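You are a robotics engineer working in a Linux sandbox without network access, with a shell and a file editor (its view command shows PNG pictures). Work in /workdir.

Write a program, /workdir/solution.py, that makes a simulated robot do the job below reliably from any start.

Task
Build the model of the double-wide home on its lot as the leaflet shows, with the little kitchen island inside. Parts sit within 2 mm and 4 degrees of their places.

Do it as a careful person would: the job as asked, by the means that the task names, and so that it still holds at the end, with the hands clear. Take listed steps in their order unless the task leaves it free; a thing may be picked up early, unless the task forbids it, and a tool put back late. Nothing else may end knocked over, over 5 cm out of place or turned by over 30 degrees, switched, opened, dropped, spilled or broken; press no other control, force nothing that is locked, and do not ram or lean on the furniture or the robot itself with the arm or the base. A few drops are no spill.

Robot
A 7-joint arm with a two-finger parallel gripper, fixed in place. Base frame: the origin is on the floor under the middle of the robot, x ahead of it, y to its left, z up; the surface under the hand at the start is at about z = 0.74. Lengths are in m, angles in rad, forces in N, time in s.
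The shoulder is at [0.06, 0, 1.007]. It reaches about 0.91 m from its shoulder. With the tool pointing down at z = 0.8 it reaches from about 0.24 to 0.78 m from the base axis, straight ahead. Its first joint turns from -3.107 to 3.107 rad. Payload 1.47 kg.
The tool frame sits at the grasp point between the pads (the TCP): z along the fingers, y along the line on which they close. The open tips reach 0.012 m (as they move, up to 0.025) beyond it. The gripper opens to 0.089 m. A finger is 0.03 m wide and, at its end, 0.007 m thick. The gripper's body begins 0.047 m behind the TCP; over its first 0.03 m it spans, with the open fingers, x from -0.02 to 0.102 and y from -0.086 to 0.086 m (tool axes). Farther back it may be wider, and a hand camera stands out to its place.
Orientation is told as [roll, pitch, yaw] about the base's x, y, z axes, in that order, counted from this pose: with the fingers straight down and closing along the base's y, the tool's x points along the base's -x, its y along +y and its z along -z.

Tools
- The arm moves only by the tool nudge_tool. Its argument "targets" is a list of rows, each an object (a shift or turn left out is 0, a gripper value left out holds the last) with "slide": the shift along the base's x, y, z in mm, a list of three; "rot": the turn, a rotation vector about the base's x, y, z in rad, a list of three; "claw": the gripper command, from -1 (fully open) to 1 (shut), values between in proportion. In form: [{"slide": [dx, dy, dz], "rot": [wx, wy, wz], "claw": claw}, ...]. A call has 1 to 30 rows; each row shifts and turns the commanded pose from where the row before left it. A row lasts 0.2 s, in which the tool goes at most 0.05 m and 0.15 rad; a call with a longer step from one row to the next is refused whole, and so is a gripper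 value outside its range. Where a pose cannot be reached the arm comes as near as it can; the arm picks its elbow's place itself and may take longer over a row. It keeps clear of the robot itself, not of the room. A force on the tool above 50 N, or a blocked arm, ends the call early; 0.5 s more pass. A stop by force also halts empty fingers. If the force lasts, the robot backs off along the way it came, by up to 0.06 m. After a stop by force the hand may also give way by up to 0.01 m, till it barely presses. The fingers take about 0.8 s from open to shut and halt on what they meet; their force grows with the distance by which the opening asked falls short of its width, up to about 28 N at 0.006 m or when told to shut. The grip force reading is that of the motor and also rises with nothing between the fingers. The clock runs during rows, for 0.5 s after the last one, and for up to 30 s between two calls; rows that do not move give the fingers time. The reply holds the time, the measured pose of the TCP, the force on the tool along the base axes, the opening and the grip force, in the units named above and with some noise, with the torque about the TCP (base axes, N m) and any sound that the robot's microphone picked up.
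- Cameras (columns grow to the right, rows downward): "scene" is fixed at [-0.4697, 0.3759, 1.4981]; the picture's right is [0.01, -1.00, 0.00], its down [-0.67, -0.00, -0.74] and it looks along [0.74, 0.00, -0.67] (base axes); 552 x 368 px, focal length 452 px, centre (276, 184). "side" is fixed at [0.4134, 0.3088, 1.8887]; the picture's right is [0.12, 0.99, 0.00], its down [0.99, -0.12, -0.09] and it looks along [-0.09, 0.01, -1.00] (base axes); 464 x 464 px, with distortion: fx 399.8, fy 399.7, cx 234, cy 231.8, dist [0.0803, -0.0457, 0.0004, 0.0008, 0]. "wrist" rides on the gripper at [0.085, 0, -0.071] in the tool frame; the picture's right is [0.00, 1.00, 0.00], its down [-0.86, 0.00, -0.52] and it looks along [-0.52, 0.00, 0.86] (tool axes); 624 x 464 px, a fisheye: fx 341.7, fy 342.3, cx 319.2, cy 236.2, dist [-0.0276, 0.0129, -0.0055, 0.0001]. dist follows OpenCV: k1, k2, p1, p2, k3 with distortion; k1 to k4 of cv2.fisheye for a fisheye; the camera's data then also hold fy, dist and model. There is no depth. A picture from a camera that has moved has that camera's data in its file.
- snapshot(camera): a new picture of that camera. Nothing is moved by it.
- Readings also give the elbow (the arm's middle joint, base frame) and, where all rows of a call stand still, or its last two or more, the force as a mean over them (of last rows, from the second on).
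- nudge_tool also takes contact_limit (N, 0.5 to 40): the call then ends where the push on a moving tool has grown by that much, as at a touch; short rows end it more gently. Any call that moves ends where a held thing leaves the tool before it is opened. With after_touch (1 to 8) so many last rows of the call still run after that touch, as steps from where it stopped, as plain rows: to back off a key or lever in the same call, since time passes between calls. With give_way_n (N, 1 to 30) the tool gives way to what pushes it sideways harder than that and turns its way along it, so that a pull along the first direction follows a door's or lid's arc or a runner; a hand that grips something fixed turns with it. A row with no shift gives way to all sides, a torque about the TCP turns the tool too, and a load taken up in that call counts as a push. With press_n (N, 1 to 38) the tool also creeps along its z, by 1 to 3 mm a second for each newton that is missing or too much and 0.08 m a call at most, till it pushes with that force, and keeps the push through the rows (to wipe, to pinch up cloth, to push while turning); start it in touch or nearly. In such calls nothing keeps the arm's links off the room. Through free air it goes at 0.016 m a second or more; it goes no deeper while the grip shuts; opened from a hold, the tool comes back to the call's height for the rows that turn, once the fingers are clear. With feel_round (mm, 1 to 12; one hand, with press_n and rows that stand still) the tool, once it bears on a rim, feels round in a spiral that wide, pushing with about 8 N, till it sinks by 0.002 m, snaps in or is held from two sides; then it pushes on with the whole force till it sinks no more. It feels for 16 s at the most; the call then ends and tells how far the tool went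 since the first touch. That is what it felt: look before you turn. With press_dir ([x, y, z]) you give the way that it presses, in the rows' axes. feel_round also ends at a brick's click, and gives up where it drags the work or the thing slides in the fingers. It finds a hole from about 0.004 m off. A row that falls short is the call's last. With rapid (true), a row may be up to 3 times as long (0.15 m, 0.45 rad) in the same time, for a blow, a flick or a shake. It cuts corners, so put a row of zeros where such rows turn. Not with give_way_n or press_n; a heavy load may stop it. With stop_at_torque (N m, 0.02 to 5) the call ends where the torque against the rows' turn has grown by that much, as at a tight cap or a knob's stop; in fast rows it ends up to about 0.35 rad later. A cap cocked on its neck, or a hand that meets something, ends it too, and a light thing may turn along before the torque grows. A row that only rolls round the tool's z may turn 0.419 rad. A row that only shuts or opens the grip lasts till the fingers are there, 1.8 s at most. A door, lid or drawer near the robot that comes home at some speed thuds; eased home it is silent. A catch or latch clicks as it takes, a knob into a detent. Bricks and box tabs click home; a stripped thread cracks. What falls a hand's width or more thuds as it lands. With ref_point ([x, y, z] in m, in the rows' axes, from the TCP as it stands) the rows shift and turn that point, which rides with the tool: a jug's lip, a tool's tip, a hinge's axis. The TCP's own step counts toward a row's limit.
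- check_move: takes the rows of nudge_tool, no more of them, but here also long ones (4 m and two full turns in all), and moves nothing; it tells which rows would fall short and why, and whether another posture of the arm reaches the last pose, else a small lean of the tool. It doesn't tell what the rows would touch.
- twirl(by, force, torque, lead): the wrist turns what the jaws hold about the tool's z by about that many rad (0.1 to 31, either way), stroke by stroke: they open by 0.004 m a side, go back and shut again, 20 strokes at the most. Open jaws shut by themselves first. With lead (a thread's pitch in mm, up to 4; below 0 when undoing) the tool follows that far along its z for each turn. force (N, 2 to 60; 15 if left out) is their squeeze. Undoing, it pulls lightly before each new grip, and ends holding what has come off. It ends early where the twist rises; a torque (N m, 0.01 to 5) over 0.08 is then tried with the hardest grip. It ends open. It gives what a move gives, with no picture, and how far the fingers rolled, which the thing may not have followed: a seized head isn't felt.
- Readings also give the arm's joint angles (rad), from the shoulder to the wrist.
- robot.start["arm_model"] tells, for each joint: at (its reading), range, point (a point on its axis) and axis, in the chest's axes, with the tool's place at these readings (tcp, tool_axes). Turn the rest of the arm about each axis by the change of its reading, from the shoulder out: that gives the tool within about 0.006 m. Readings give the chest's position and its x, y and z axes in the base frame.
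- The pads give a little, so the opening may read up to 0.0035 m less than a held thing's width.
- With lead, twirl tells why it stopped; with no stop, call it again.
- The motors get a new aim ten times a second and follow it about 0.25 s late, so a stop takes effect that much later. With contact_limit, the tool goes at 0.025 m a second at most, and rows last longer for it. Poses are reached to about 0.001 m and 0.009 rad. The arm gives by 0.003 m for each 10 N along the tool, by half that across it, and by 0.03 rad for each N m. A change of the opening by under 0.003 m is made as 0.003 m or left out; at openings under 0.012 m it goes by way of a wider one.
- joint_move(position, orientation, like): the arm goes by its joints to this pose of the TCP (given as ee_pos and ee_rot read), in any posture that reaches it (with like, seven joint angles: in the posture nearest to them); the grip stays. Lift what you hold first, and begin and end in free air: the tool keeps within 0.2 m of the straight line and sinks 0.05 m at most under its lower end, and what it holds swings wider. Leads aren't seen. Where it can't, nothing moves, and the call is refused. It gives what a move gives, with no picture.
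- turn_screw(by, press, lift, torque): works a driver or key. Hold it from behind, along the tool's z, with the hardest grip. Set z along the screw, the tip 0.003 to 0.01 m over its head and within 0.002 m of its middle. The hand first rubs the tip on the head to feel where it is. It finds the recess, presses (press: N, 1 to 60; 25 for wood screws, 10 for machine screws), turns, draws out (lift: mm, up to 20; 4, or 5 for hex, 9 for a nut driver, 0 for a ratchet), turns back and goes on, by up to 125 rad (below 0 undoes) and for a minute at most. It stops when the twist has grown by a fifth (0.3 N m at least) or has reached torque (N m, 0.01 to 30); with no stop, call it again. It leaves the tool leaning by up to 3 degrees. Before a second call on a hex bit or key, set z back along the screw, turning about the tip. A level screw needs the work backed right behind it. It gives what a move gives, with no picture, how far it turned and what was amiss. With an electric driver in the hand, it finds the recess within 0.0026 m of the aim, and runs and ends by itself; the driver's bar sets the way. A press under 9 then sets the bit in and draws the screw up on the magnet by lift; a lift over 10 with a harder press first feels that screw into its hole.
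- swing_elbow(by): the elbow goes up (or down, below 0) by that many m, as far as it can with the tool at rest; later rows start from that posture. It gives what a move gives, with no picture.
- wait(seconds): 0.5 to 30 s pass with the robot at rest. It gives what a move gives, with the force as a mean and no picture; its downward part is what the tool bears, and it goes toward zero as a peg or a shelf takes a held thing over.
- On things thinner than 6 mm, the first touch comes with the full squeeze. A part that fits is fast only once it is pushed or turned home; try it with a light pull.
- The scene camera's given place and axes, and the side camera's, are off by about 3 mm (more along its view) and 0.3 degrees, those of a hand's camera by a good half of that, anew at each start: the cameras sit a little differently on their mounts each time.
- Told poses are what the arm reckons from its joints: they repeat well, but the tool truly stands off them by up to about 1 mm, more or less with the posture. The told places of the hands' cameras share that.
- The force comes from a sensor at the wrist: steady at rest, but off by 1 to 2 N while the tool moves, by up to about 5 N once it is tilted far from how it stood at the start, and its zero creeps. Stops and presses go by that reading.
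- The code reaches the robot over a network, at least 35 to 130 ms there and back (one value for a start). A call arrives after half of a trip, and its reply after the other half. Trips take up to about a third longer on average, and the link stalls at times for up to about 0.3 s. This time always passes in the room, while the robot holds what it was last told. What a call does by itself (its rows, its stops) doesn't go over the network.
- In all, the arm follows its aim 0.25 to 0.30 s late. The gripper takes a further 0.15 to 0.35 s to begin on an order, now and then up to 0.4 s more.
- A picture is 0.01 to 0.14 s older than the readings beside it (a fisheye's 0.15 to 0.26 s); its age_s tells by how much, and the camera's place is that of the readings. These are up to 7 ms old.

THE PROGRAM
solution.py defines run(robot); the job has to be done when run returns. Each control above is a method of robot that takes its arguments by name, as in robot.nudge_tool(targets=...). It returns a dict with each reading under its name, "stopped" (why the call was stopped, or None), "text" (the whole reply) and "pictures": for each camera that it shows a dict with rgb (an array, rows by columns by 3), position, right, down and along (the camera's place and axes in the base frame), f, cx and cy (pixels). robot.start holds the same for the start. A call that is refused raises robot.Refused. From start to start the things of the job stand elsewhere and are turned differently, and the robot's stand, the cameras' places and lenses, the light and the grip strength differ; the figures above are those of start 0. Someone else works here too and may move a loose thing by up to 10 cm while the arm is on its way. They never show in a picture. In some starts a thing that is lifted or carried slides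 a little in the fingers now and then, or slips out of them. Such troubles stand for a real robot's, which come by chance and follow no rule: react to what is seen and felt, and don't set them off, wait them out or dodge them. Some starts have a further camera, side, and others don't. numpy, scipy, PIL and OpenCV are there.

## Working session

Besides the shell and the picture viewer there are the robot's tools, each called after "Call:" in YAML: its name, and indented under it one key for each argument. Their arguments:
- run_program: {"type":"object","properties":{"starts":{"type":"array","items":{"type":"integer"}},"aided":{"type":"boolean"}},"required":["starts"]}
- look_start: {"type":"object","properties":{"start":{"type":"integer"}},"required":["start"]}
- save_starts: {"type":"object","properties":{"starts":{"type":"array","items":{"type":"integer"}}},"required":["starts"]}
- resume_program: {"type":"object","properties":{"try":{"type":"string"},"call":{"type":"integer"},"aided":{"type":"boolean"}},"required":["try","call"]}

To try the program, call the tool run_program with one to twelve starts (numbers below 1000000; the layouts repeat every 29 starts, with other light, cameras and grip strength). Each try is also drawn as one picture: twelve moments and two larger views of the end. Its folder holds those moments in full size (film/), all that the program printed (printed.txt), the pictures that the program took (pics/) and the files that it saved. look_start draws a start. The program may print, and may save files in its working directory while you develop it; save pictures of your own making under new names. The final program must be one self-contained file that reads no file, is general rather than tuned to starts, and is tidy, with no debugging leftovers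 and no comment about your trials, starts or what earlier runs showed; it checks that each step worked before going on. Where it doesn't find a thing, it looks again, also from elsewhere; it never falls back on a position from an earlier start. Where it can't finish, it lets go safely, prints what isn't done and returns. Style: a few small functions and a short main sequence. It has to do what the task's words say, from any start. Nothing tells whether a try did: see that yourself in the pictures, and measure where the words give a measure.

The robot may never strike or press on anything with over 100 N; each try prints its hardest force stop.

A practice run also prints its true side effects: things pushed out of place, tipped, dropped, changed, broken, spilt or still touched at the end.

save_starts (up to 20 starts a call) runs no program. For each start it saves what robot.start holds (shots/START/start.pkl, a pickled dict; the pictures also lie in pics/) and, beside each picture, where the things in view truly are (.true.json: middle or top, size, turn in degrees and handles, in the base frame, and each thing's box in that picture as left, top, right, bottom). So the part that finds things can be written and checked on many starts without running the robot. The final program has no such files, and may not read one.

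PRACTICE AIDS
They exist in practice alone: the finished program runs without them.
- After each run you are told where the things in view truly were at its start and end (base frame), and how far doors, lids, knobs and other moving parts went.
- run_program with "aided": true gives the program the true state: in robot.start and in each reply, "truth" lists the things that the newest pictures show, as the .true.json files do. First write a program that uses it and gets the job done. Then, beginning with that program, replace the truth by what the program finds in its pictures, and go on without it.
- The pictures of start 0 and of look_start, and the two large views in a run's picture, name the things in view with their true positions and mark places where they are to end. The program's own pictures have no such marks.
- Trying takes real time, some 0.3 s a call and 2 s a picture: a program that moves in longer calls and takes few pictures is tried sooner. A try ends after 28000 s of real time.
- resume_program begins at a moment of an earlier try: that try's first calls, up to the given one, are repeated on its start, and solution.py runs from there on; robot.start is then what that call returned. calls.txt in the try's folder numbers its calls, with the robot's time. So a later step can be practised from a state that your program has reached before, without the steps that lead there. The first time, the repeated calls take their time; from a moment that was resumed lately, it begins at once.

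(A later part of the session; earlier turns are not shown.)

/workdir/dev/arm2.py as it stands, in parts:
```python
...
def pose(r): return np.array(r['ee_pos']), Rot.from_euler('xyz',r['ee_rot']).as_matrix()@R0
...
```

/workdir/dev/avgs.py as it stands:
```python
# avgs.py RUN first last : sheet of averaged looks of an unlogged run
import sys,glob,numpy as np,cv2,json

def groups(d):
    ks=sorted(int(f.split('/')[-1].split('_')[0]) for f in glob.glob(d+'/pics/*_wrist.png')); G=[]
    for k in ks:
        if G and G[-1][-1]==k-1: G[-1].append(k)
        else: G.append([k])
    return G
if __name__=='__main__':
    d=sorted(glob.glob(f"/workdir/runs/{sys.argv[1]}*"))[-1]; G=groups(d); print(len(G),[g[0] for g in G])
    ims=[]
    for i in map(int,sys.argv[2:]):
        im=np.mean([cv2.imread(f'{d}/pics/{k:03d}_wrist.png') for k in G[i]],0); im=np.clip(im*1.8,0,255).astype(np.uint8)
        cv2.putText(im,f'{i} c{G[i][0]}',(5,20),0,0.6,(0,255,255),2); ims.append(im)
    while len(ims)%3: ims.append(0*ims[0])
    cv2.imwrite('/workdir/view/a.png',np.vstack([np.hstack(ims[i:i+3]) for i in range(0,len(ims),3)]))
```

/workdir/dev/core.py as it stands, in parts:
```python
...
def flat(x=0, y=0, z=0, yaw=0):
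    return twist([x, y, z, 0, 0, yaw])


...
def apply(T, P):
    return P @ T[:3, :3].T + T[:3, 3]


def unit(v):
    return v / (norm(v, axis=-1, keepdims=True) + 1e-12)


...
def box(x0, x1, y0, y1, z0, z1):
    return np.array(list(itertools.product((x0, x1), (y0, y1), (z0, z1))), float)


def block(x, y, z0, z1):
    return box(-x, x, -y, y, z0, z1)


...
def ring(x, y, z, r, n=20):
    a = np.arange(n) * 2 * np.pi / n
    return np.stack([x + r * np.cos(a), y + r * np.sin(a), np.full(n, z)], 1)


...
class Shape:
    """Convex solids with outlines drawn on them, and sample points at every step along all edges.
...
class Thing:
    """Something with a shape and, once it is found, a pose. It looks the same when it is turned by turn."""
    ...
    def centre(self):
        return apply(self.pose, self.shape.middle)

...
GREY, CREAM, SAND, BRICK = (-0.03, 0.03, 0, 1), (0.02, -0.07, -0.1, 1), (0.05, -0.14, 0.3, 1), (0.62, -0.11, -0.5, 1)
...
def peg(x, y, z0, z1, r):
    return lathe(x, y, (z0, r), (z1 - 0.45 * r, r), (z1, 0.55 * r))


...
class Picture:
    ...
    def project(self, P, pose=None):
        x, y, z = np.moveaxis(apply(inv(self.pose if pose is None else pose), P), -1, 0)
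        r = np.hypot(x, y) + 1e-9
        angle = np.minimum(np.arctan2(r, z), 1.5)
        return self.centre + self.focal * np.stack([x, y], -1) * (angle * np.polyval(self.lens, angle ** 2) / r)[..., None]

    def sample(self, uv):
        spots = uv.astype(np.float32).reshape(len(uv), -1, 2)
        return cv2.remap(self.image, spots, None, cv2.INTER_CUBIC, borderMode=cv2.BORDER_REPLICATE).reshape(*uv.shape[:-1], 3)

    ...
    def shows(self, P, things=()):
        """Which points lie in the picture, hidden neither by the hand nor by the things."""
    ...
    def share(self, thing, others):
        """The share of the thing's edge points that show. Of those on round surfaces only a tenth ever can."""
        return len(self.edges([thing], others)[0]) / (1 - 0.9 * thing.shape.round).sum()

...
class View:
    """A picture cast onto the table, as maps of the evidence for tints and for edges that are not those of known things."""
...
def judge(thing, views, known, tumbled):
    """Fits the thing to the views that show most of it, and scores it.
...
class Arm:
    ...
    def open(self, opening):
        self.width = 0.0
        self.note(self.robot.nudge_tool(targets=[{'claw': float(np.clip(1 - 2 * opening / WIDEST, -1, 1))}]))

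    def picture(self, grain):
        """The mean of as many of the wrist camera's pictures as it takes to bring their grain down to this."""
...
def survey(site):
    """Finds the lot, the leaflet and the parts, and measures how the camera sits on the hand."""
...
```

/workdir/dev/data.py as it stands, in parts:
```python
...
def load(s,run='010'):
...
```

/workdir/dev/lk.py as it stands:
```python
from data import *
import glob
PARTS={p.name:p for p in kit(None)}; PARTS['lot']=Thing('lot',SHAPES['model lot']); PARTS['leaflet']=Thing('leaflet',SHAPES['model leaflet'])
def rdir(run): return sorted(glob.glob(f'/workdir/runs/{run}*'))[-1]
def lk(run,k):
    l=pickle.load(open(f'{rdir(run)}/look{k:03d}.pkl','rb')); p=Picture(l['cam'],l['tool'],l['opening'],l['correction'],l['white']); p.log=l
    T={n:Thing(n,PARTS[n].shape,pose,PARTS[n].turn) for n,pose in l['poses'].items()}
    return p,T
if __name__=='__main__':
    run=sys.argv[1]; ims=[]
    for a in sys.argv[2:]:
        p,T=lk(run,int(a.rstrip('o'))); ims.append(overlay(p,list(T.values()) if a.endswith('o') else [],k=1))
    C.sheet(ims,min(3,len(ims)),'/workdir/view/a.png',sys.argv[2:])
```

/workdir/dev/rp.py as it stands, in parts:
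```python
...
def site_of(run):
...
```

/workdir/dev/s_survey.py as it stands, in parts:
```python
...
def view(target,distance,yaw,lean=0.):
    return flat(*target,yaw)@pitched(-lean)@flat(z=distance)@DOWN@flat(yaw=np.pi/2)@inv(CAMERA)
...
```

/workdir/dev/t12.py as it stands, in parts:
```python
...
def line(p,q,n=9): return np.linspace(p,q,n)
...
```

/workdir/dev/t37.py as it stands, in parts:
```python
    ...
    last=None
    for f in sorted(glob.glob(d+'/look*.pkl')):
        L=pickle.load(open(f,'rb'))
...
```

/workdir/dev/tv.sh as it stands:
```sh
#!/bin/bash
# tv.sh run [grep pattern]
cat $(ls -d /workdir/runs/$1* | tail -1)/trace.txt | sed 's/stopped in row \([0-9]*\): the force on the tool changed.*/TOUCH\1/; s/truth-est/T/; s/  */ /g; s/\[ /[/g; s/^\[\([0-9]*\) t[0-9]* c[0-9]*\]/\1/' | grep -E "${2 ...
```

```bash
cd /workdir/dev; export OMP_NUM_THREADS=1 OPENBLAS_NUM_THREADS=1; ./tv.sh 043_start3030 'identify|SIGHT|FAIL|PLAN|STOCK|sight_building|REFUS|SWING' | cut -c1-150 | head -75; python3 avgs.py 042_start3030 66 67 68 69 70 71 72 73 74 75 76 77 >/dev/null
```

```text
7 identify lot [385. 3. 740.] T [-1.4 2.4 0. ] yaw 0.3 tilt 0/0
7 identify leaflet [589. 40. 740.] T [21.1 2.1 -0. ] yaw -0.1 tilt 0/0
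38 identify leaflet [588. 41. 740.] 
38 identify back chassis [377. 204. 740.] T [0.6 0.5 -0. ] yaw 0.6 tilt 0/0
38 identify front chassis [399. 280. 740.] T [0.7 0.1 0. ] yaw 0.1 tilt 0/0
38 identify grey section [381. 504. 740.] T [0.6 0.1 0. ] yaw -0.4 tilt 0/0
38 identify cream section [410. 355. 740.] T [1. 0. -0.] yaw -0.2 tilt 0/0
38 identify island [520. 422. 740.] T [-0. 0.6 -0.5] yaw -0.5 tilt 0/0
38 identify chimney roof [389. -295. 740.] T [1.5 0.2 -0. ] yaw -0.4 tilt 0/0
38 identify cooler roof [404. -202. 740.] T [1.4 0.4 -0.5] yaw -0.3 tilt 0/0
38 identify ridge cap [421. -367. 740.] T [0.7 0.5 -0.2] yaw 0.0 tilt 0/0
38 identify porch [577. 335. 740.] T [0.4 0. -0. ] yaw -0.1 tilt 0/0
38 identify stairway [348. 417. 740.] T [0.1 0.1 -0. ] yaw 0.1 tilt 0/0
38 identify canopy [555. -272. 740.] T [1.2 0.7 0. ] yaw 0.0 tilt 0/0
38 identify sign [364. -417. 740.] T [1.2 0.3 -0. ] yaw 0.2 tilt 0/0
38 identify tree [566. -354. 740.] T [1.2 0.8 -0.8] yaw 10.2 tilt 0/0
38 PLAN back chassis 3.1 w12 at [-0. -4.3 32.6] lean 10/10 skew [-0. -0. -0.] head 90 to [-0. 0. 1.] [450. 2. 752.]
72 fit:sight_building lot+0 0.74 sh0.43 [-0.1 0. 0.1] [-2. 0. -1.] T [1.1 0.5 -0.3] yaw 0.3 tilt 0/0
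76 fit:sight_building lot+0 0.67 sh0.40 [-0.3 -0. 0.3] [-1. -1. -1.] T [1.2 0.2 -0.3] yaw 0.4 tilt 0/0
76 fit:sight_building lot+0 0.67 sh0.40 [-0.5 0.2 0.3] [0. -2. 1.] T [1. 0.1 -0.3] yaw 0.3 tilt 0/0
76 fit:sight_building lot+0 0.67 sh0.40 [-0.5 0.2 0.3] [0. -2. 1.] T [1. 0.1 -0.3] yaw 0.3 tilt 0/0
80 fit:sight_building lot+0 0.67 sh0.40 [-0. -0.1 0.2] [-2. -1. -1.] T [1.3 0.1 -0.3] yaw 0.4 tilt 0/0
80 fit:sight_building lot+0 0.67 sh0.40 [-0. -0. 0.2] [-1. -1. -0.] T [1.2 0.1 -0.3] yaw 0.4 tilt 0/0
80 fit:sight_building lot+0 0.68 sh0.40 [-0.1 0.1 0.3] [-1. -2. 1.] T [1.1 0.1 -0.3] yaw 0.3 tilt 0/0
89 fit:sight_building lot+0 0.71 sh0.42 [0.2 0.4 0.3] [-1. -1. 2.] T [0.9 0.5 -0.4] yaw 0.3 tilt 0/0
89 PLAN front chassis 2.1 w12 at [-0. 0. 29.] lean 0/0 skew [0. -0. -0.] head 90 to [0. -0. 1.] [395. 4. 752.]
120 fit:sight_building lot+1 0.73 sh0.45 [0.5 0.1 0.1] [-4. 1. -1.] T [0.8 1. -0.1] yaw 0.4 tilt 0/0
124 fit:sight_building lot+1 0.72 sh0.37 [-0.5 0.6 0.1] [-2. 1. -2.] T [0.2 0.5 -0.1] yaw 0.5 tilt 0/0
128 fit:sight_building lot+1 0.73 sh0.38 [0.1 0.1 0.2] [-2. 0. 1.] T [0.2 0.6 -0.2] yaw 0.4 tilt 0/0
137 fit:sight_building lot+1 0.75 sh0.39 [0. -0.5 0.3] [-3. -0. -1.] T [0.7 0.6 -0.4] yaw 0.5 tilt 0/0
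137 PLAN grey section 1.2 w4.0 at [0. 4. 37.7] lean 0/0 skew [0. 0. 0.] head -90 to [-0. 0. 1.] [451. 2. 764.]
173 fit:sight_building lot+2 0.70 sh0.31 [-0.1 -0.3 0.1] [3. 0. 2.] T [0.5 0.8 -0.2] yaw 0.3 tilt 0/0
177 fit:sight_building lot+2 0.51 sh0.26 [0.5 0.2 0.2] [-1. 3. 1.] T [0.7 0.3 -0.2] yaw 0.3 tilt 0/0
177 fit:sight_building lot+2 0.52 sh0.26 [0.8 0.2 0.2] [-1. 5. 3.] T [0.7 0.3 -0.2] yaw 0.2 tilt 0/0
177 fit:sight_building lot+2 0.52 sh0.26 [0.6 0.2 0.2] [-1. 4. 2.] T [0.7 0.4 -0.2] yaw 0.2 tilt 0/0
181 fit:sight_building lot+2 0.52 sh0.26 [-0.1 0. 0.3] [-0. 2. -3.] T [0.8 0.3 -0.3] yaw 0.5 tilt 0/0
181 fit:sight_building lot+2 0.52 sh0.26 [-0.2 0.2 0.3] [1. 1. -4.] T [0.9 0.3 -0.3] yaw 0.5 tilt 0/0
181 fit:sight_building lot+2 0.52 sh0.26 [-0.1 -0. 0.4] [0. 2. -2.] T [0.7 0.4 -0.4] yaw 0.4 tilt 0/0
190 fit:sight_building lot+2 0.57 sh0.31 [0.2 -0. 0. ] [1. 3. 1.] T [0.7 0.2 -0.1] yaw 0.4 tilt 0/0
190 fit:sight_building lot+2 0.57 sh0.31 [0.2 -0. 0. ] [1. 3. 1.] T [0.7 0.2 -0.1] yaw 0.4 tilt 0/0
190 fit:sight_building lot+2 0.56 sh0.31 [0.5 -0.2 0.3] [-2. 2. 5.] T [0.5 0.2 -0.1] yaw 0.2 tilt 0/0
190 PLAN cream section 0.8 w4.0 at [-0. 0. 37.7] lean 0/0 skew [0. -0. -0.] head 90 to [0. -0. 1.] [396. 4. 764.]
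223 fit:sight_building lot+3 0.73 sh0.30 [0.4 0.3 -0.4] [1. -2. 1.] T [0.4 0.7 0.4] yaw 0.3 tilt 0/0
227 fit:sight_building lot+3 0.74 sh0.14 [-0. 0. -0.1] [1. -3. 1.] T [0.4 0.7 0.1] yaw 0.3 tilt 0/0
231 fit:sight_building lot+3 0.71 sh0.14 [-0.1 -0. -0.1] [3. -3. -0.] T [0.4 0.7 0.1] yaw 0.3 tilt 0/0
240 fit:sight_building lot+3 0.72 sh0.18 [0. -0. 0.2] [-2. -1. 1.] T [0.4 0.7 -0.2] yaw 0.2 tilt 0/0
240 PLAN island 1.8 w35.9 at [-0. 0. 28.4] lean 0/0 skew [0. -0. -0.] head 90 to [0. -0. 1.] [397. 44. 769.]
274 fit:sight_building lot+4 0.73 sh0.28 [-0.3 0.3 -0.1] [-1. -3. -3.] T [0.3 0.5 -0. ] yaw 0.4 tilt 0/0
278 fit:sight_building lot+4 0.73 sh0.26 [0. -0. 0.] [-1. -1. 0.] T [0.3 0.6 -0.1] yaw 0.4 tilt 0/0
282 fit:sight_building lot+4 0.75 sh0.20 [0.1 -0.2 0.2] [-2. -1. 1.] T [0.5 0.8 -0.3] yaw 0.3 tilt 0/0
291 fit:sight_building lot+4 0.74 sh0.18 [0. 0.1 0.1] [-2. -1. 0.] T [0.5 0.8 -0.1] yaw 0.3 tilt 0/0
291 PLAN chimney roof 1.6 w14.0 at [0. -6. 48.1] lean 0/0 skew [0. 0. 0.] head -90 to [-0. 0. 1.] [451. 2. 798.]
324 fit:sight_building lot+5 0.74 sh0.28 [-0. 0.1 -0.1] [2. 2. -0.] T [0.8 0.9 -0.1] yaw 0.3 tilt 0/0
328 fit:sight_building lot+5 0.65 sh0.27 [0.1 -0.4 -0. ] [1. -1. -1.] T [0.5 0.6 -0. ] yaw 0.3 tilt 0/0
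328 fit:sight_building lot+5 0.65 sh0.27 [0.1 -0.4 -0. ] [1. -1. -2.] T [0.4 0.7 0. ] yaw 0.4 tilt 0/0
328 fit:sight_building lot+5 0.65 sh0.27 [0.1 -0.4 -0. ] [0. -1. -1.] T [0.4 0.7 -0. ] yaw 0.4 tilt 0/0
332 fit:sight_building lot+5 0.65 sh0.27 [-0. -0.2 0.1] [-0. -1. -0.] T [0.3 0.6 -0.1] yaw 0.4 tilt 0/0
332 fit:sight_building lot+5 0.65 sh0.27 [0. -0.2 0. ] [0. -0. 0.] T [0.3 0.6 -0. ] yaw 0.3 tilt 0/0
332 fit:sight_building lot+5 0.65 sh0.27 [-0. -0.2 0.1] [-0. -0. -0.] T [0.3 0.6 -0.1] yaw 0.4 tilt 0/0
341 fit:sight_building lot+5 0.62 sh0.29 [0.1 1.4 0.3] [-1. 2. -1.] T [1.6 0.4 -0.3] yaw 0.5 tilt 0/0
341 fit:sight_building lot+5 0.62 sh0.29 [0.1 1.4 0.4] [-1. 1. -2.] T [1.6 0.4 -0.3] yaw 0.5 tilt 0/0
341 fit:sight_building lot+5 0.61 sh0.29 [-0.1 1.5 0.3] [-1. 0. -2.] T [1.7 0.6 -0.2] yaw 0.5 tilt 0/0
341 PLAN cooler roof 1.6 w18.0 at [-0. -6. 48.1] lean 0/0 skew [0. -0. -0.] head 90 to [0. 0. 1.] [395. 5. 798.]
354 FAILED the cooler roof is not where it was
358 STOCK
374 fit:sight_building lot+6 0.66 sh0.43 [-0.1 1.2 -0.4] [-4. 2. 3.] T [0.3 0.5 0.4] yaw 0.3 tilt 0/0
374 fit:sight_building lot+6 0.66 sh0.43 [-0.1 1.2 -0.4] [-3. 2. 3.] T [0.3 0.5 0.4] yaw 0.3 tilt 0/0
374 fit:sight_building lot+6 0.66 sh0.43 [-0.1 1.2 -0.4] [-3. 2. 3.] T [0.3 0.5 0.4] yaw 0.3 tilt 0/0
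374 SIGHT cooler roof 0.70 T [1.7 0.7 -0.7] yaw -0.1 tilt 0/1
400 SIGHT cooler roof 0.62 T [1.6 0.6 -0.1] yaw -0.2 tilt 0/1
400 SIGHT island 0.25 T [2.2 1.9 0. ] yaw -0.4 tilt 0/8
426 SIGHT island 0.59 T [1.2 0.5 -0.3] yaw 0.4 tilt 0/1
426 STOCKED ['cooler roof'] missing []
426 PLAN cooler roof 2.2 w18.0 at [0. -6. 48.1] lean 0/0 skew [0. 0. 0.] head -90 to [-0. 0. 1.] [396. 4. 798.]
427 FAILED the place is out of reach
```

View /workdir/view/a.png

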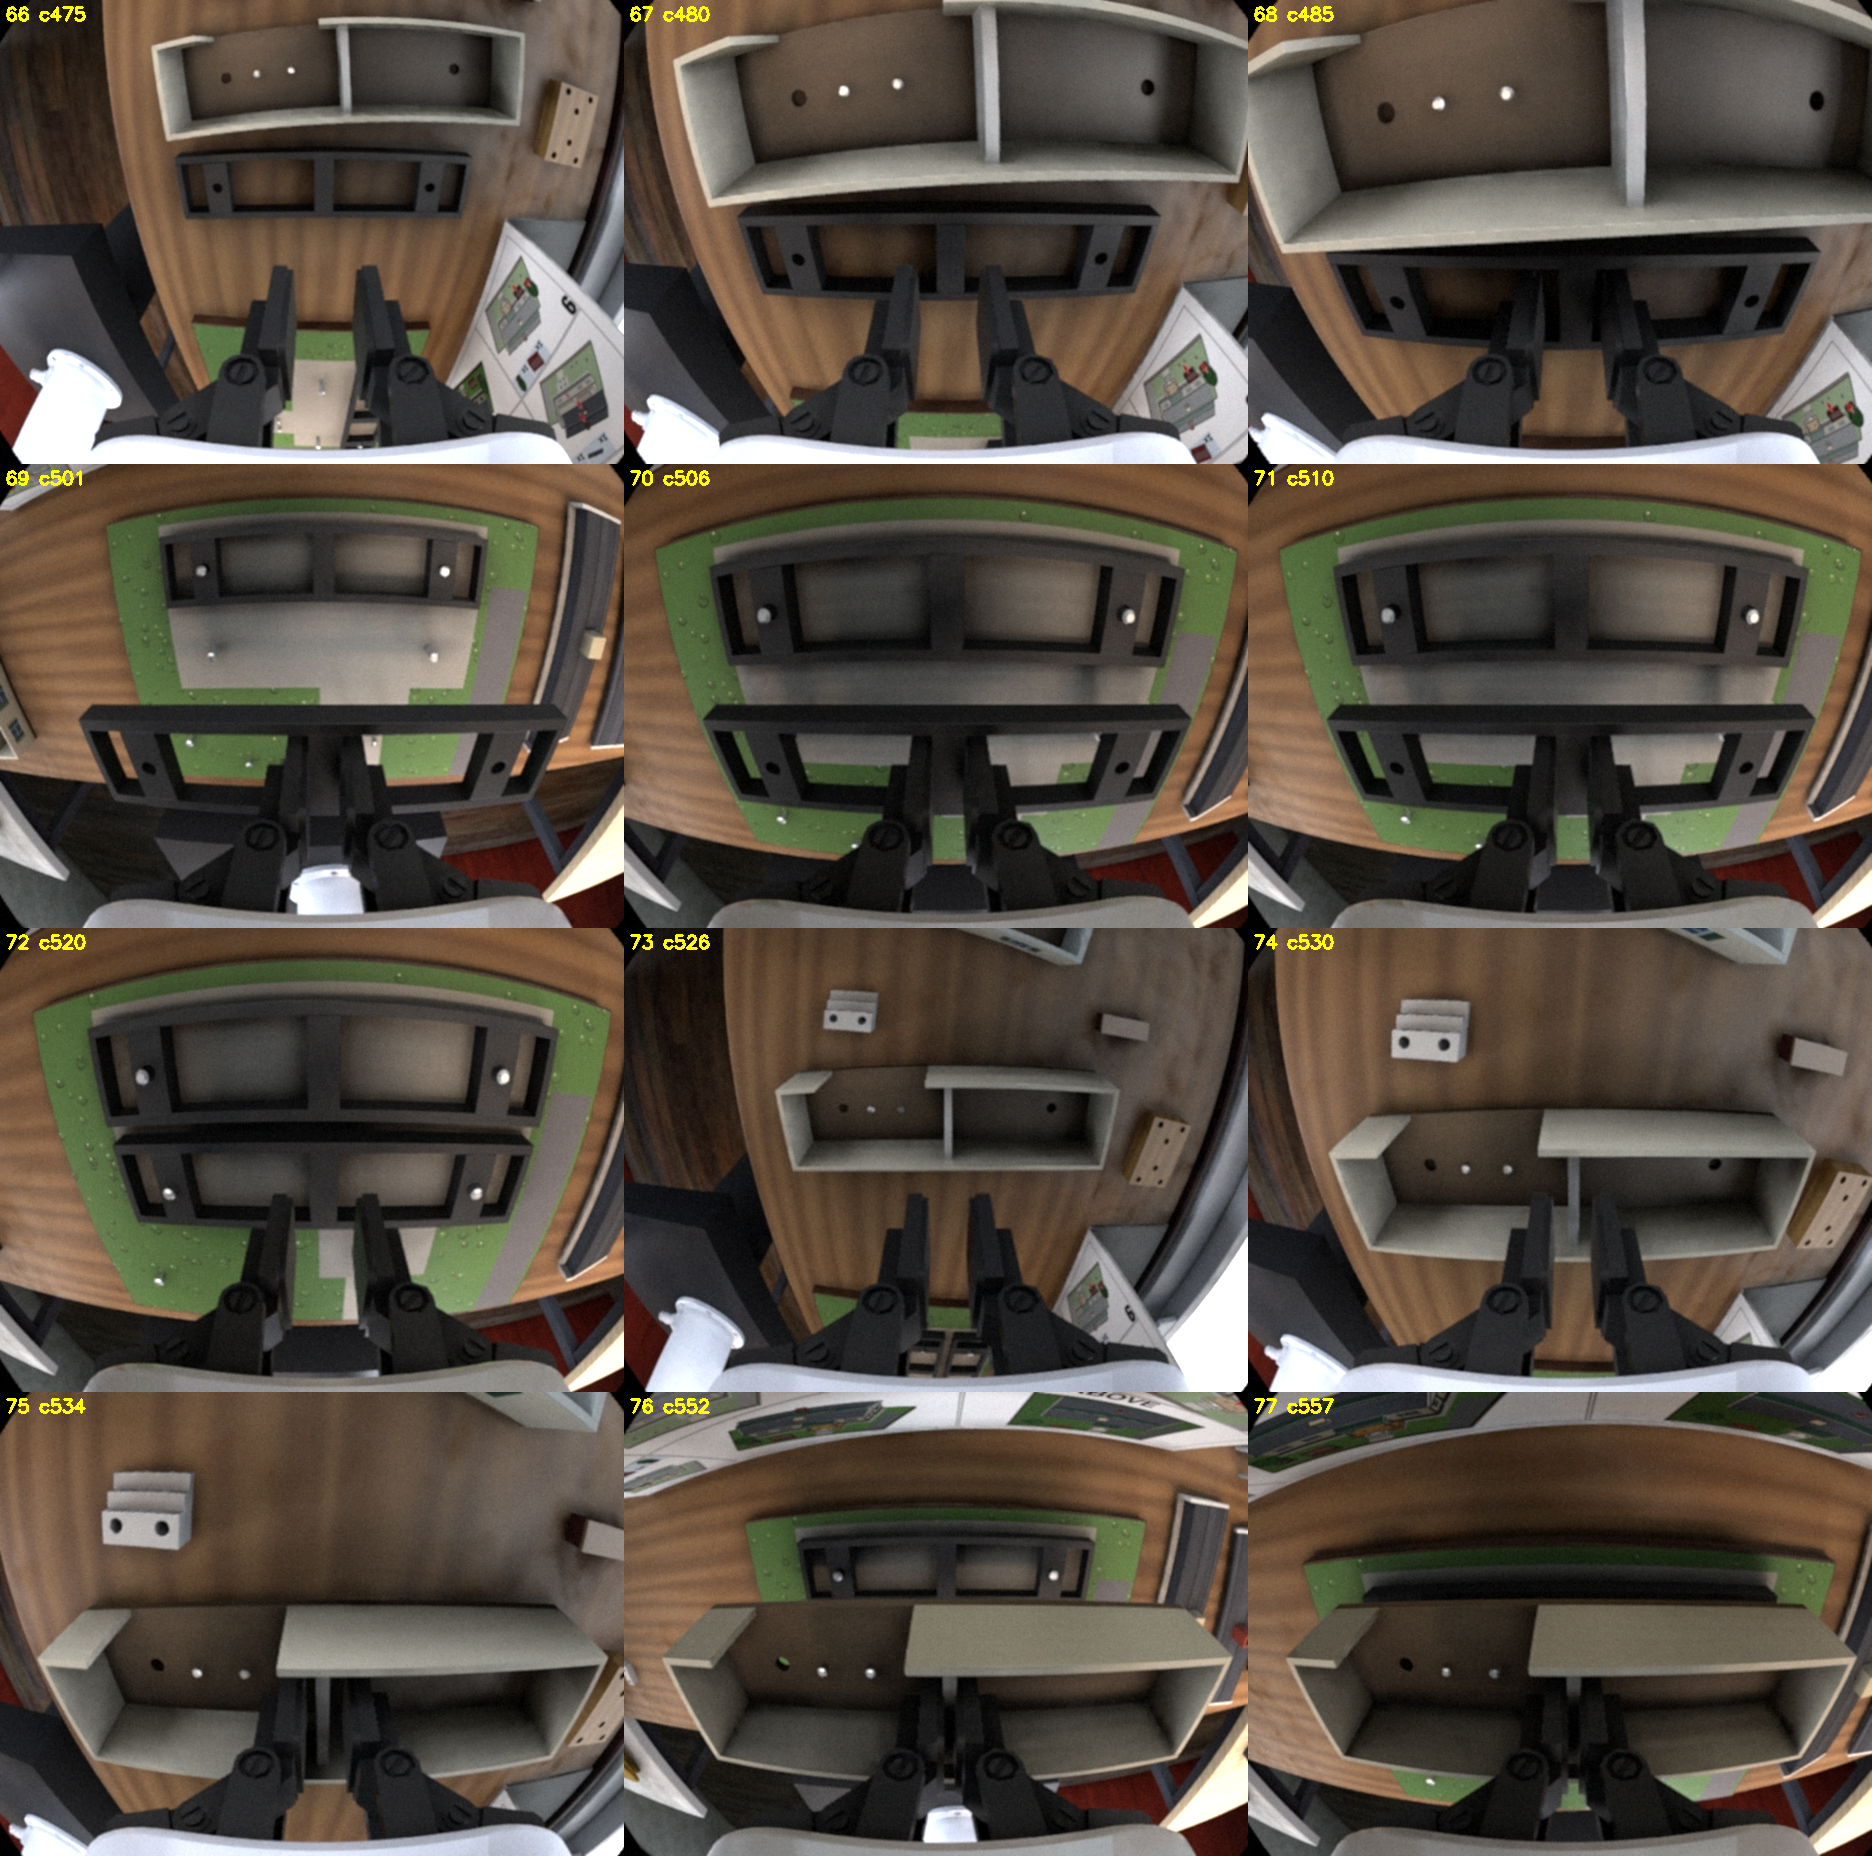

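```bash
cd /workdir/dev; export OMP_NUM_THREADS=1 OPENBLAS_NUM_THREADS=1; ./tv.sh 043_start3030 'SIGHT|FAIL|PLAN|STOCK|REFUS|SWING|look 3[0-9] |look 4[0-9] |look 5[0-9] ' | cut -c1-150 | sed -n '8,62p'; sed -i 's/ims.append(im)$/ims.append(cv2.resize(im,None,fx=0.62,fy=0.62,interpolation=cv2.INTER_AREA))/; s/len(ims)%3/len(ims)%5/; s/ims\[i:i+3\]) for i in range(0,len(ims),3)/ims[i:i+5]) for i in range(0,len(ims),5)/' avgs.py; python3 avgs.py 042_start3030 78 79 81 99 100 101 102 103 104 105 118 119 120 121 122 123 126 127 128 129 130 131 135 136 137 >/dev/null
```

```text
231 look 33 sight INHAND [-0.3 -0.4 0.2] tilt 0
240 look 34 check_seat 
240 PLAN island 1.8 w35.9 at [-0. 0. 28.4] lean 0/0 skew [0. -0. -0.] head 90 to [0. -0. 1.] [397. 44. 769.]
248 look 35 sight 
252 look 36 sight 
256 look 37 sight 
274 look 38 sight INHAND [-0.2 -0.6 1.7] tilt 0
278 look 39 sight INHAND [0. -0.4 1.1] tilt 1
282 look 40 sight INHAND [-0.1 -0.2 0.9] tilt 6
291 look 41 check_seat 
291 PLAN chimney roof 1.6 w14.0 at [0. -6. 48.1] lean 0/0 skew [0. 0. 0.] head -90 to [-0. 0. 1.] [451. 2. 798.]
300 look 42 sight 
304 look 43 sight 
308 look 44 sight 
324 look 45 sight INHAND [-0.4 -0.2 0.4] tilt 0
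328 look 46 sight INHAND [-0.6 -0.4 -0.3] tilt 0
332 look 47 sight INHAND [-0.7 -0.4 -0.2] tilt 0
341 look 48 check_seat 
341 PLAN cooler roof 1.6 w18.0 at [-0. -6. 48.1] lean 0/0 skew [0. -0. -0.] head 90 to [0. 0. 1.] [395. 5. 798.]
350 look 49 sight 
354 look 50 sight 
354 FAILED the cooler roof is not where it was
358 STOCK
363 look 51 look_at 
368 look 52 look_at 
374 look 53 look_at 
374 SIGHT cooler roof 0.70 T [1.7 0.7 -0.7] yaw -0.1 tilt 0/1
383 look 54 look_at 
391 look 55 look_at 
400 look 56 look_at 
400 SIGHT cooler roof 0.62 T [1.6 0.6 -0.1] yaw -0.2 tilt 0/1
400 SIGHT island 0.25 T [2.2 1.9 0. ] yaw -0.4 tilt 0/8
409 look 57 look_at 
418 look 58 look_at 
426 look 59 look_at 
426 SIGHT island 0.59 T [1.2 0.5 -0.3] yaw 0.4 tilt 0/1
426 STOCKED ['cooler roof'] missing []
426 PLAN cooler roof 2.2 w18.0 at [0. -6. 48.1] lean 0/0 skew [0. 0. 0.] head -90 to [-0. 0. 1.] [396. 4. 798.]
427 FAILED the place is out of reach
428 STOCK
446 STOCKED ['cooler roof'] missing []
446 PLAN cooler roof 3.0 w18.0 at [-0. -6. 48.1] lean 0/0 skew [0. -0. -0.] head 90 to [0. 0. 1.] [396. 4. 798.]
447 FAILED the place is out of reach
448 STOCK
465 STOCKED ['cooler roof'] missing []
465 PLAN cooler roof 3.2 w18.0 at [0. -12.5 44.9] lean 20/20 skew [0. 0. -0.] head 90 to [0. 0. 1.] [396. 4. 798.]
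514 PLAN ridge cap 1.7 w18.0 at [22. 0. 41.1] lean 0/0 skew [0. 0. -0.] head 0 to [0. -0. 1.] [424. 2. 807.]
569 PLAN porch 2.4 w57.8 at [0. 3. 26.1] lean 10/10 skew [0. 0. 0.] head -90 to [0. 0. 1.] [346. -24. 753.]
624 PLAN stairway 2.9 w30.0 at [-0. -7. 27.8] lean 0/0 skew [0. -0. -0.] head 90 to [0. -0. 1.] [314. -24. 753.]
674 PLAN canopy 0.9 w55.4 at [0. 4. 57.8] lean 0/0 skew [0. 0. 0.] head -90 to [0. 0. 1.] [346. -25. 753.]
725 PLAN sign 1.1 w42.0 at [0. 0. 31.8] lean 0/0 skew [0. 0. 0.] head -90 to [-0. 0. 1.] [300. 51. 753.]
777 PLAN tree 0.2 w36.4 at [-0. 0. 54.3] lean 0/0 skew [0. -0. 0.] head 60 to [-0. -0. 1.] [324. 112. 753.]
832 STOCK
848 STOCKED [] missing []
```

View /workdir/view/a.png

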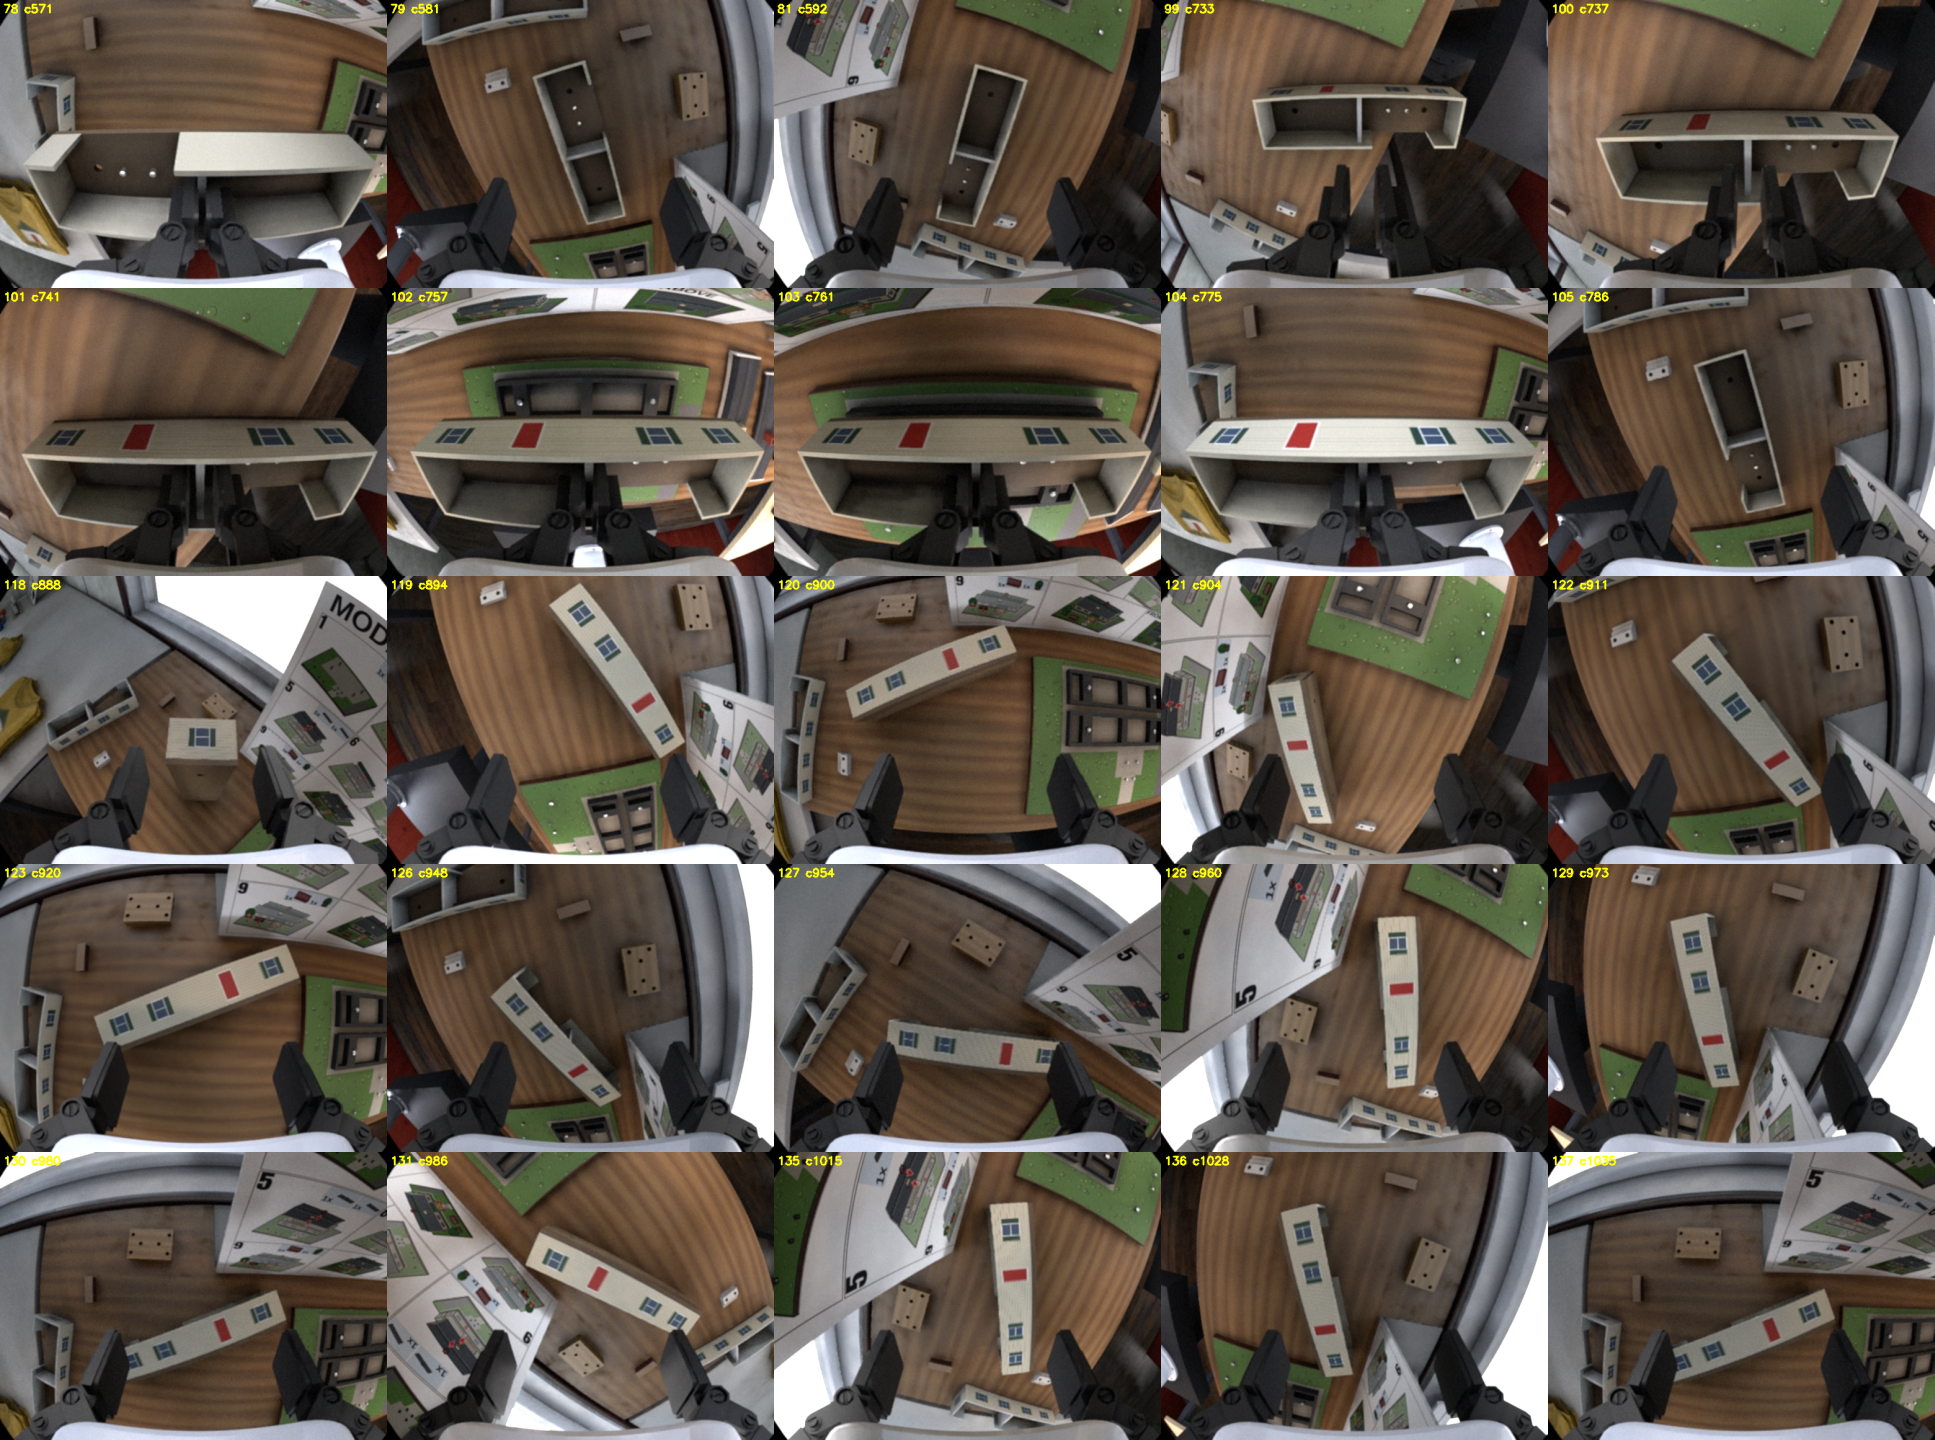

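```bash
cd /workdir/dev; export OMP_NUM_THREADS=1 OPENBLAS_NUM_THREADS=1; cat > t39.py <<'EOF'
# rectified walls of the sections from logged looks
from lk import *
best={}
for run in ['041_start2002','041_start2005','041_start2014','041_start2017','033_start294']:
  for f in sorted(glob.glob(rdir(run)+'/look*.pkl'))[7:]:
    p,T=lk(run,int(f[-7:-4]))
    for n in('grey section','cream section'):
        if n not in T: continue
        th=T[n]; eye=apply(inv(th.pose),p.pose[:3,3])
        for face,P,nrm in(('out',np.array([(x,-27.6,z) for x in range(-95,96,10) for z in (8,20,35)]),(0,-1,0)),('endm',np.array([(-100.2,y,z) for y in range(-25,26,5) for z in (8,20,35)]),(-1,0,0)),('endp',np.array([(100.2,y,z) for y in range(-25,26,5) for z in (8,20,35)]),(1,0,0)),('in',np.array([(x,27.6,z) for x in range(-95,96,10) for z in (8,20,35)]),(0,1,0))):
            v=p.shows(apply(th.pose,P),list(T.values())).mean(); d=eye-P.mean(0); q=v**3*(unit(d)@nrm)/norm(d)
            if q>best.get((n,face),(0,))[0]: best[n,face]=(q,p,th)
rows=[]
for n in('grey section','cream section'):
    ims=[]
    for face in('out','endm','endp'):
        _,p,th=best[n,face]; w=100 if face=='out' else 30
        a,z=np.meshgrid(np.arange(-w,w,0.2),np.arange(42,-2,-0.2)); o=0*a
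        P=np.stack({'out':(a,o-27.4,z),'endm':(o-100,a,z),'endp':(o+100,a,z)}[face],-1)
        im=p.sample(p.project(apply(th.pose,P))); im=np.clip(im/np.percentile(im,90)*220,0,255).astype(np.uint8).copy()
        for x in range(-w,w,10): cv2.line(im,(int((x+w)*5),200),(int((x+w)*5),220),(255,0,0)); cv2.putText(im,str(x),(int((x+w)*5)+2,217),0,0.35,(0,0,255))
        for zz in range(0,41,10): cv2.line(im,(0,int((42-zz)*5)),(15,int((42-zz)*5)),(255,0,0))
        ims.append(im)
    rows.append(np.hstack(ims))
cv2.imwrite('/workdir/view/a.png',np.vstack(rows)[...,::-1])
EOF
time python3 t39.py
```

```text
real	0m26.565s
user	0m25.059s
sys	0m0.807s
```

View /workdir/view/a.png

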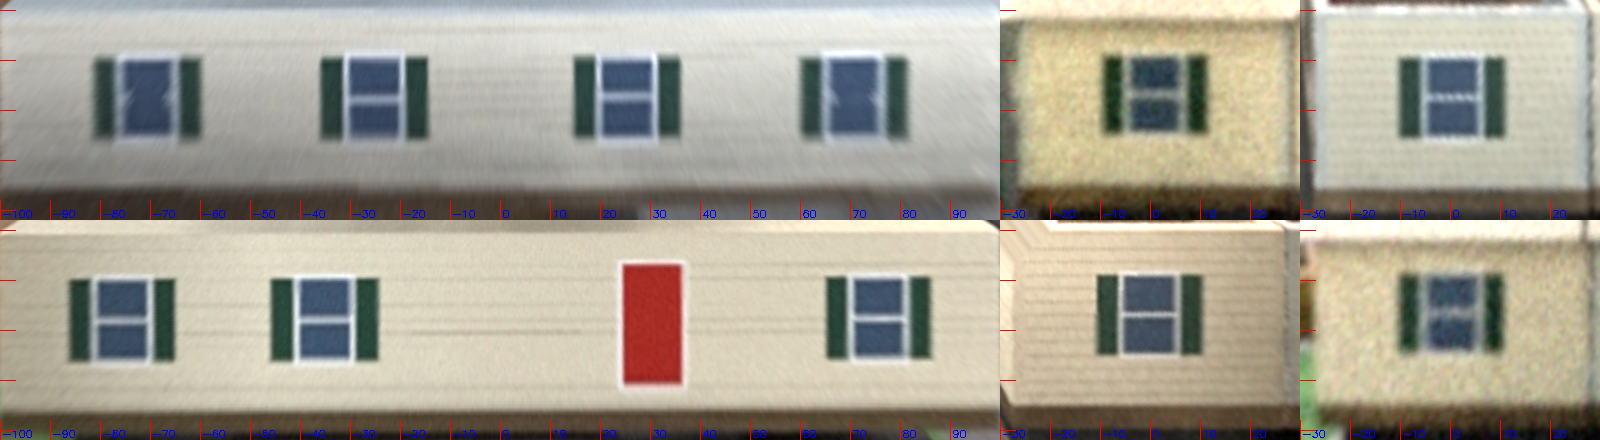

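```bash
cd /workdir/dev; export OMP_NUM_THREADS=1 OPENBLAS_NUM_THREADS=1; cat > t40.py <<'EOF'
# margins between the section hypotheses at the survey
from lk import *
import core,rp
def pane(x,half,z0,z1): return np.array([(x-half,-27.6,z0),(x+half,-27.6,z0),(x+half,-27.6,z1),(x-half,-27.6,z1)])
def sec(tint,doorway,fittings,panes):
    walls = [box(-100, 100, -27.4, -24.4, 5, 40), box(-100, doorway[0], 24.4, 27.4, 5, 40), box(doorway[1], 100, 24.4, 27.4, 5, 40)]
    walls += [box(x0, x1, -24.4, 24.4, 5, top) for x0, x1, top in ((-100, -97, 40), (-2, 2, 33), (97, 100, 40))]
    return Shape([block(100, 27.4, 0, 5)] + walls + fittings, [ring(x, 0, 5, 3.35) for x in (-70, 70)]+panes, (tint, 6))
W=lambda *xs:[pane(x,10.7,14.3,30.5) for x in xs]
cnt=[box(4, 60, -24.4, -15.4, 5, 17.1)]; pegs=[peg(x, 0, 5, 10, 1.8) for x in (-50, -30)]
V={'old':(sec(GREY,(12,75),cnt,[]),sec(CREAM,(-75,-12),pegs,[])),
   'win':(sec(GREY,(12,75),cnt,W(-70,-25,25,70)),sec(CREAM,(-75,-12),pegs,W(-75,-35,75)+[pane(30,6,9.3,33.3)]))}
def parts_of(thing,views,known):
    shape=thing.shape; s=judge(thing,views,known,False)
    vs = sorted(views, key=lambda view: -view.picture.share(thing, known) / norm(view.eye - thing.centre()))[:3]
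    paint = sum(view.picture.paint(thing, known) for view in vs) + [1.2, 3]; f=(paint[:, 0] / paint[:, 1]).min()
    return s/f**0.4,f
def cases():
    runs=[d.split('/')[-1] for d in sorted(glob.glob('/workdir/runs/0[234]*')) if glob.glob(d+'/look009.pkl')]
    for run in runs[int(sys.argv[1])::2]:
        Ls=[lk(run,k) for k in range(0,16) if glob.glob(f'{rdir(run)}/look{k:03d}.pkl')]
        k1=next(k for k,(p,T) in enumerate(Ls) if len(T)>4); T=Ls[k1][1]; corr=Ls[k1][0].log['correction']
        pics=[p for p,_ in Ls[k1-4:k1]]
        for p in pics: p.pose=p.told@corr
        if 'grey section' in T and 'cream section' in T: yield run,pics,[T['lot'],T['leaflet']],[T['grey section'].pose,T['cream section'].pose]
    if sys.argv[1]=='0':
        site=rp.site_of('042_start3030'); core.search=lambda *a:None; survey(site)
        yield 'FAILED',[site.pic(k) for k in (4,5,6,7)],[site.lot,site.leaflet],[flat(381.5,504,740,np.radians(-14)),flat(410.5,355,740,np.radians(3))]
if __name__=='__main__':
  out={}
  for run,pics,known,poses in cases():
    views=[View(p,known) for p in pics]
    out[run]={v:np.array([[parts_of(Thing('s',S[(i+j)%2],poses[i]@flat(yaw=y)),views,known) for j in(0,1) for y in(0,np.pi)] for i in(0,1)]) for v,S in V.items()}
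    pickle.dump(out,open(f'/tmp/m{sys.argv[1]}.pkl','wb'))
EOF
cat > t41.py <<'EOF'
import pickle,numpy as np
np.set_printoptions(precision=2,suppress=True,linewidth=170)
D={**pickle.load(open('/tmp/m0.pkl','rb')),**pickle.load(open('/tmp/m1.pkl','rb'))}; print(len(D))
for v in next(iter(D.values())):
  A=np.array([d[v] for d in D.values()])
  for e in(0.4,0.2,0):
    S=A[...,0]*A[...,1]**e; r=S[...,1:]/S[...,:1]
    print(v,e,'true min/med',S[...,0].min().round(2),np.median(S[...,0]).round(2),'ratio turned',np.percentile(r[...,0],[50,90,100]),'other',np.percentile(r[...,1:].max(-1),[50,90,100]))
  if 'FAILED' in D: print(D['FAILED'][v][...,0],D['FAILED'][v][...,1])
EOF
time (timeout 560 python3 t40.py 0 & timeout 560 python3 t40.py 1; wait); python3 t41.py
```

```text
66
old 0.4 true min/med 0.41 0.6 ratio turned [0.79 0.84 0.89] other [0.7  0.84 1.05]
old 0.2 true min/med 0.52 0.67 ratio turned [0.8  0.84 0.91] other [0.77 0.86 0.94]
old 0 true min/med 0.63 0.76 ratio turned [0.82 0.86 0.93] other [0.87 0.91 0.96]
[[0.63 0.53 0.51 0.54]
 [0.7  0.57 0.58 0.62]] [[0.4  0.36 0.23 0.18]
 [0.38 0.36 0.4  0.44]]
win 0.4 true min/med 0.41 0.59 ratio turned [0.77 0.84 0.91] other [0.69 0.81 1.  ]
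win 0.2 true min/med 0.53 0.66 ratio turned [0.78 0.84 0.88] other [0.76 0.84 0.94]
win 0 true min/med 0.63 0.75 ratio turned [0.78 0.85 0.88] other [0.84 0.9  0.96]
[[0.63 0.53 0.51 0.54]
 [0.7  0.54 0.57 0.59]] [[0.41 0.38 0.21 0.2 ]
 [0.37 0.35 0.41 0.43]]Traceback (most recent call last):
  File "/workdir/dev/t40.py", line 33, in <module>
    out[run]={v:np.array([[parts_of(Thing('s',S[(i+j)%2],poses[i]@flat(yaw=y)),views,known) for j in(0,1) for y in(0,np.pi)] for i in(0,1)]) for v,S in V.items()}
                           ~~~~~~~~^^^^^^^^^^^^^^^^^^^^^^^^^^^^^^^^^^^^^^^^^^^^^^^^^^^^^^^^
  File "/workdir/dev/t40.py", line 14, in parts_of
    shape=thing.shape; s=judge(thing,views,known,False)
                         ~~~~~^^^^^^^^^^^^^^^^^^^^^^^^^
  File "/workdir/dev/core.py", line 761, in judge
    support, move = fit([thing], [view.picture for view in views], slack, known, pivot)
                    ~~~^^^^^^^^^^^^^^^^^^^^^^^^^^^^^^^^^^^^^^^^^^^^^^^^^^^^^^^^^^^^^^^^
  File "/workdir/dev/core.py", line 558, in fit
    move, most = pivot @ offset @ inv(pivot), 300 // len(pictures) if reach > 2 else 1500
                                              ~~~~^^~~~~~~~~~~~~~~
ZeroDivisionError: integer division or modulo by zero

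real	2m50.744s
user	4m23.504s
sys	0m2.369s
```

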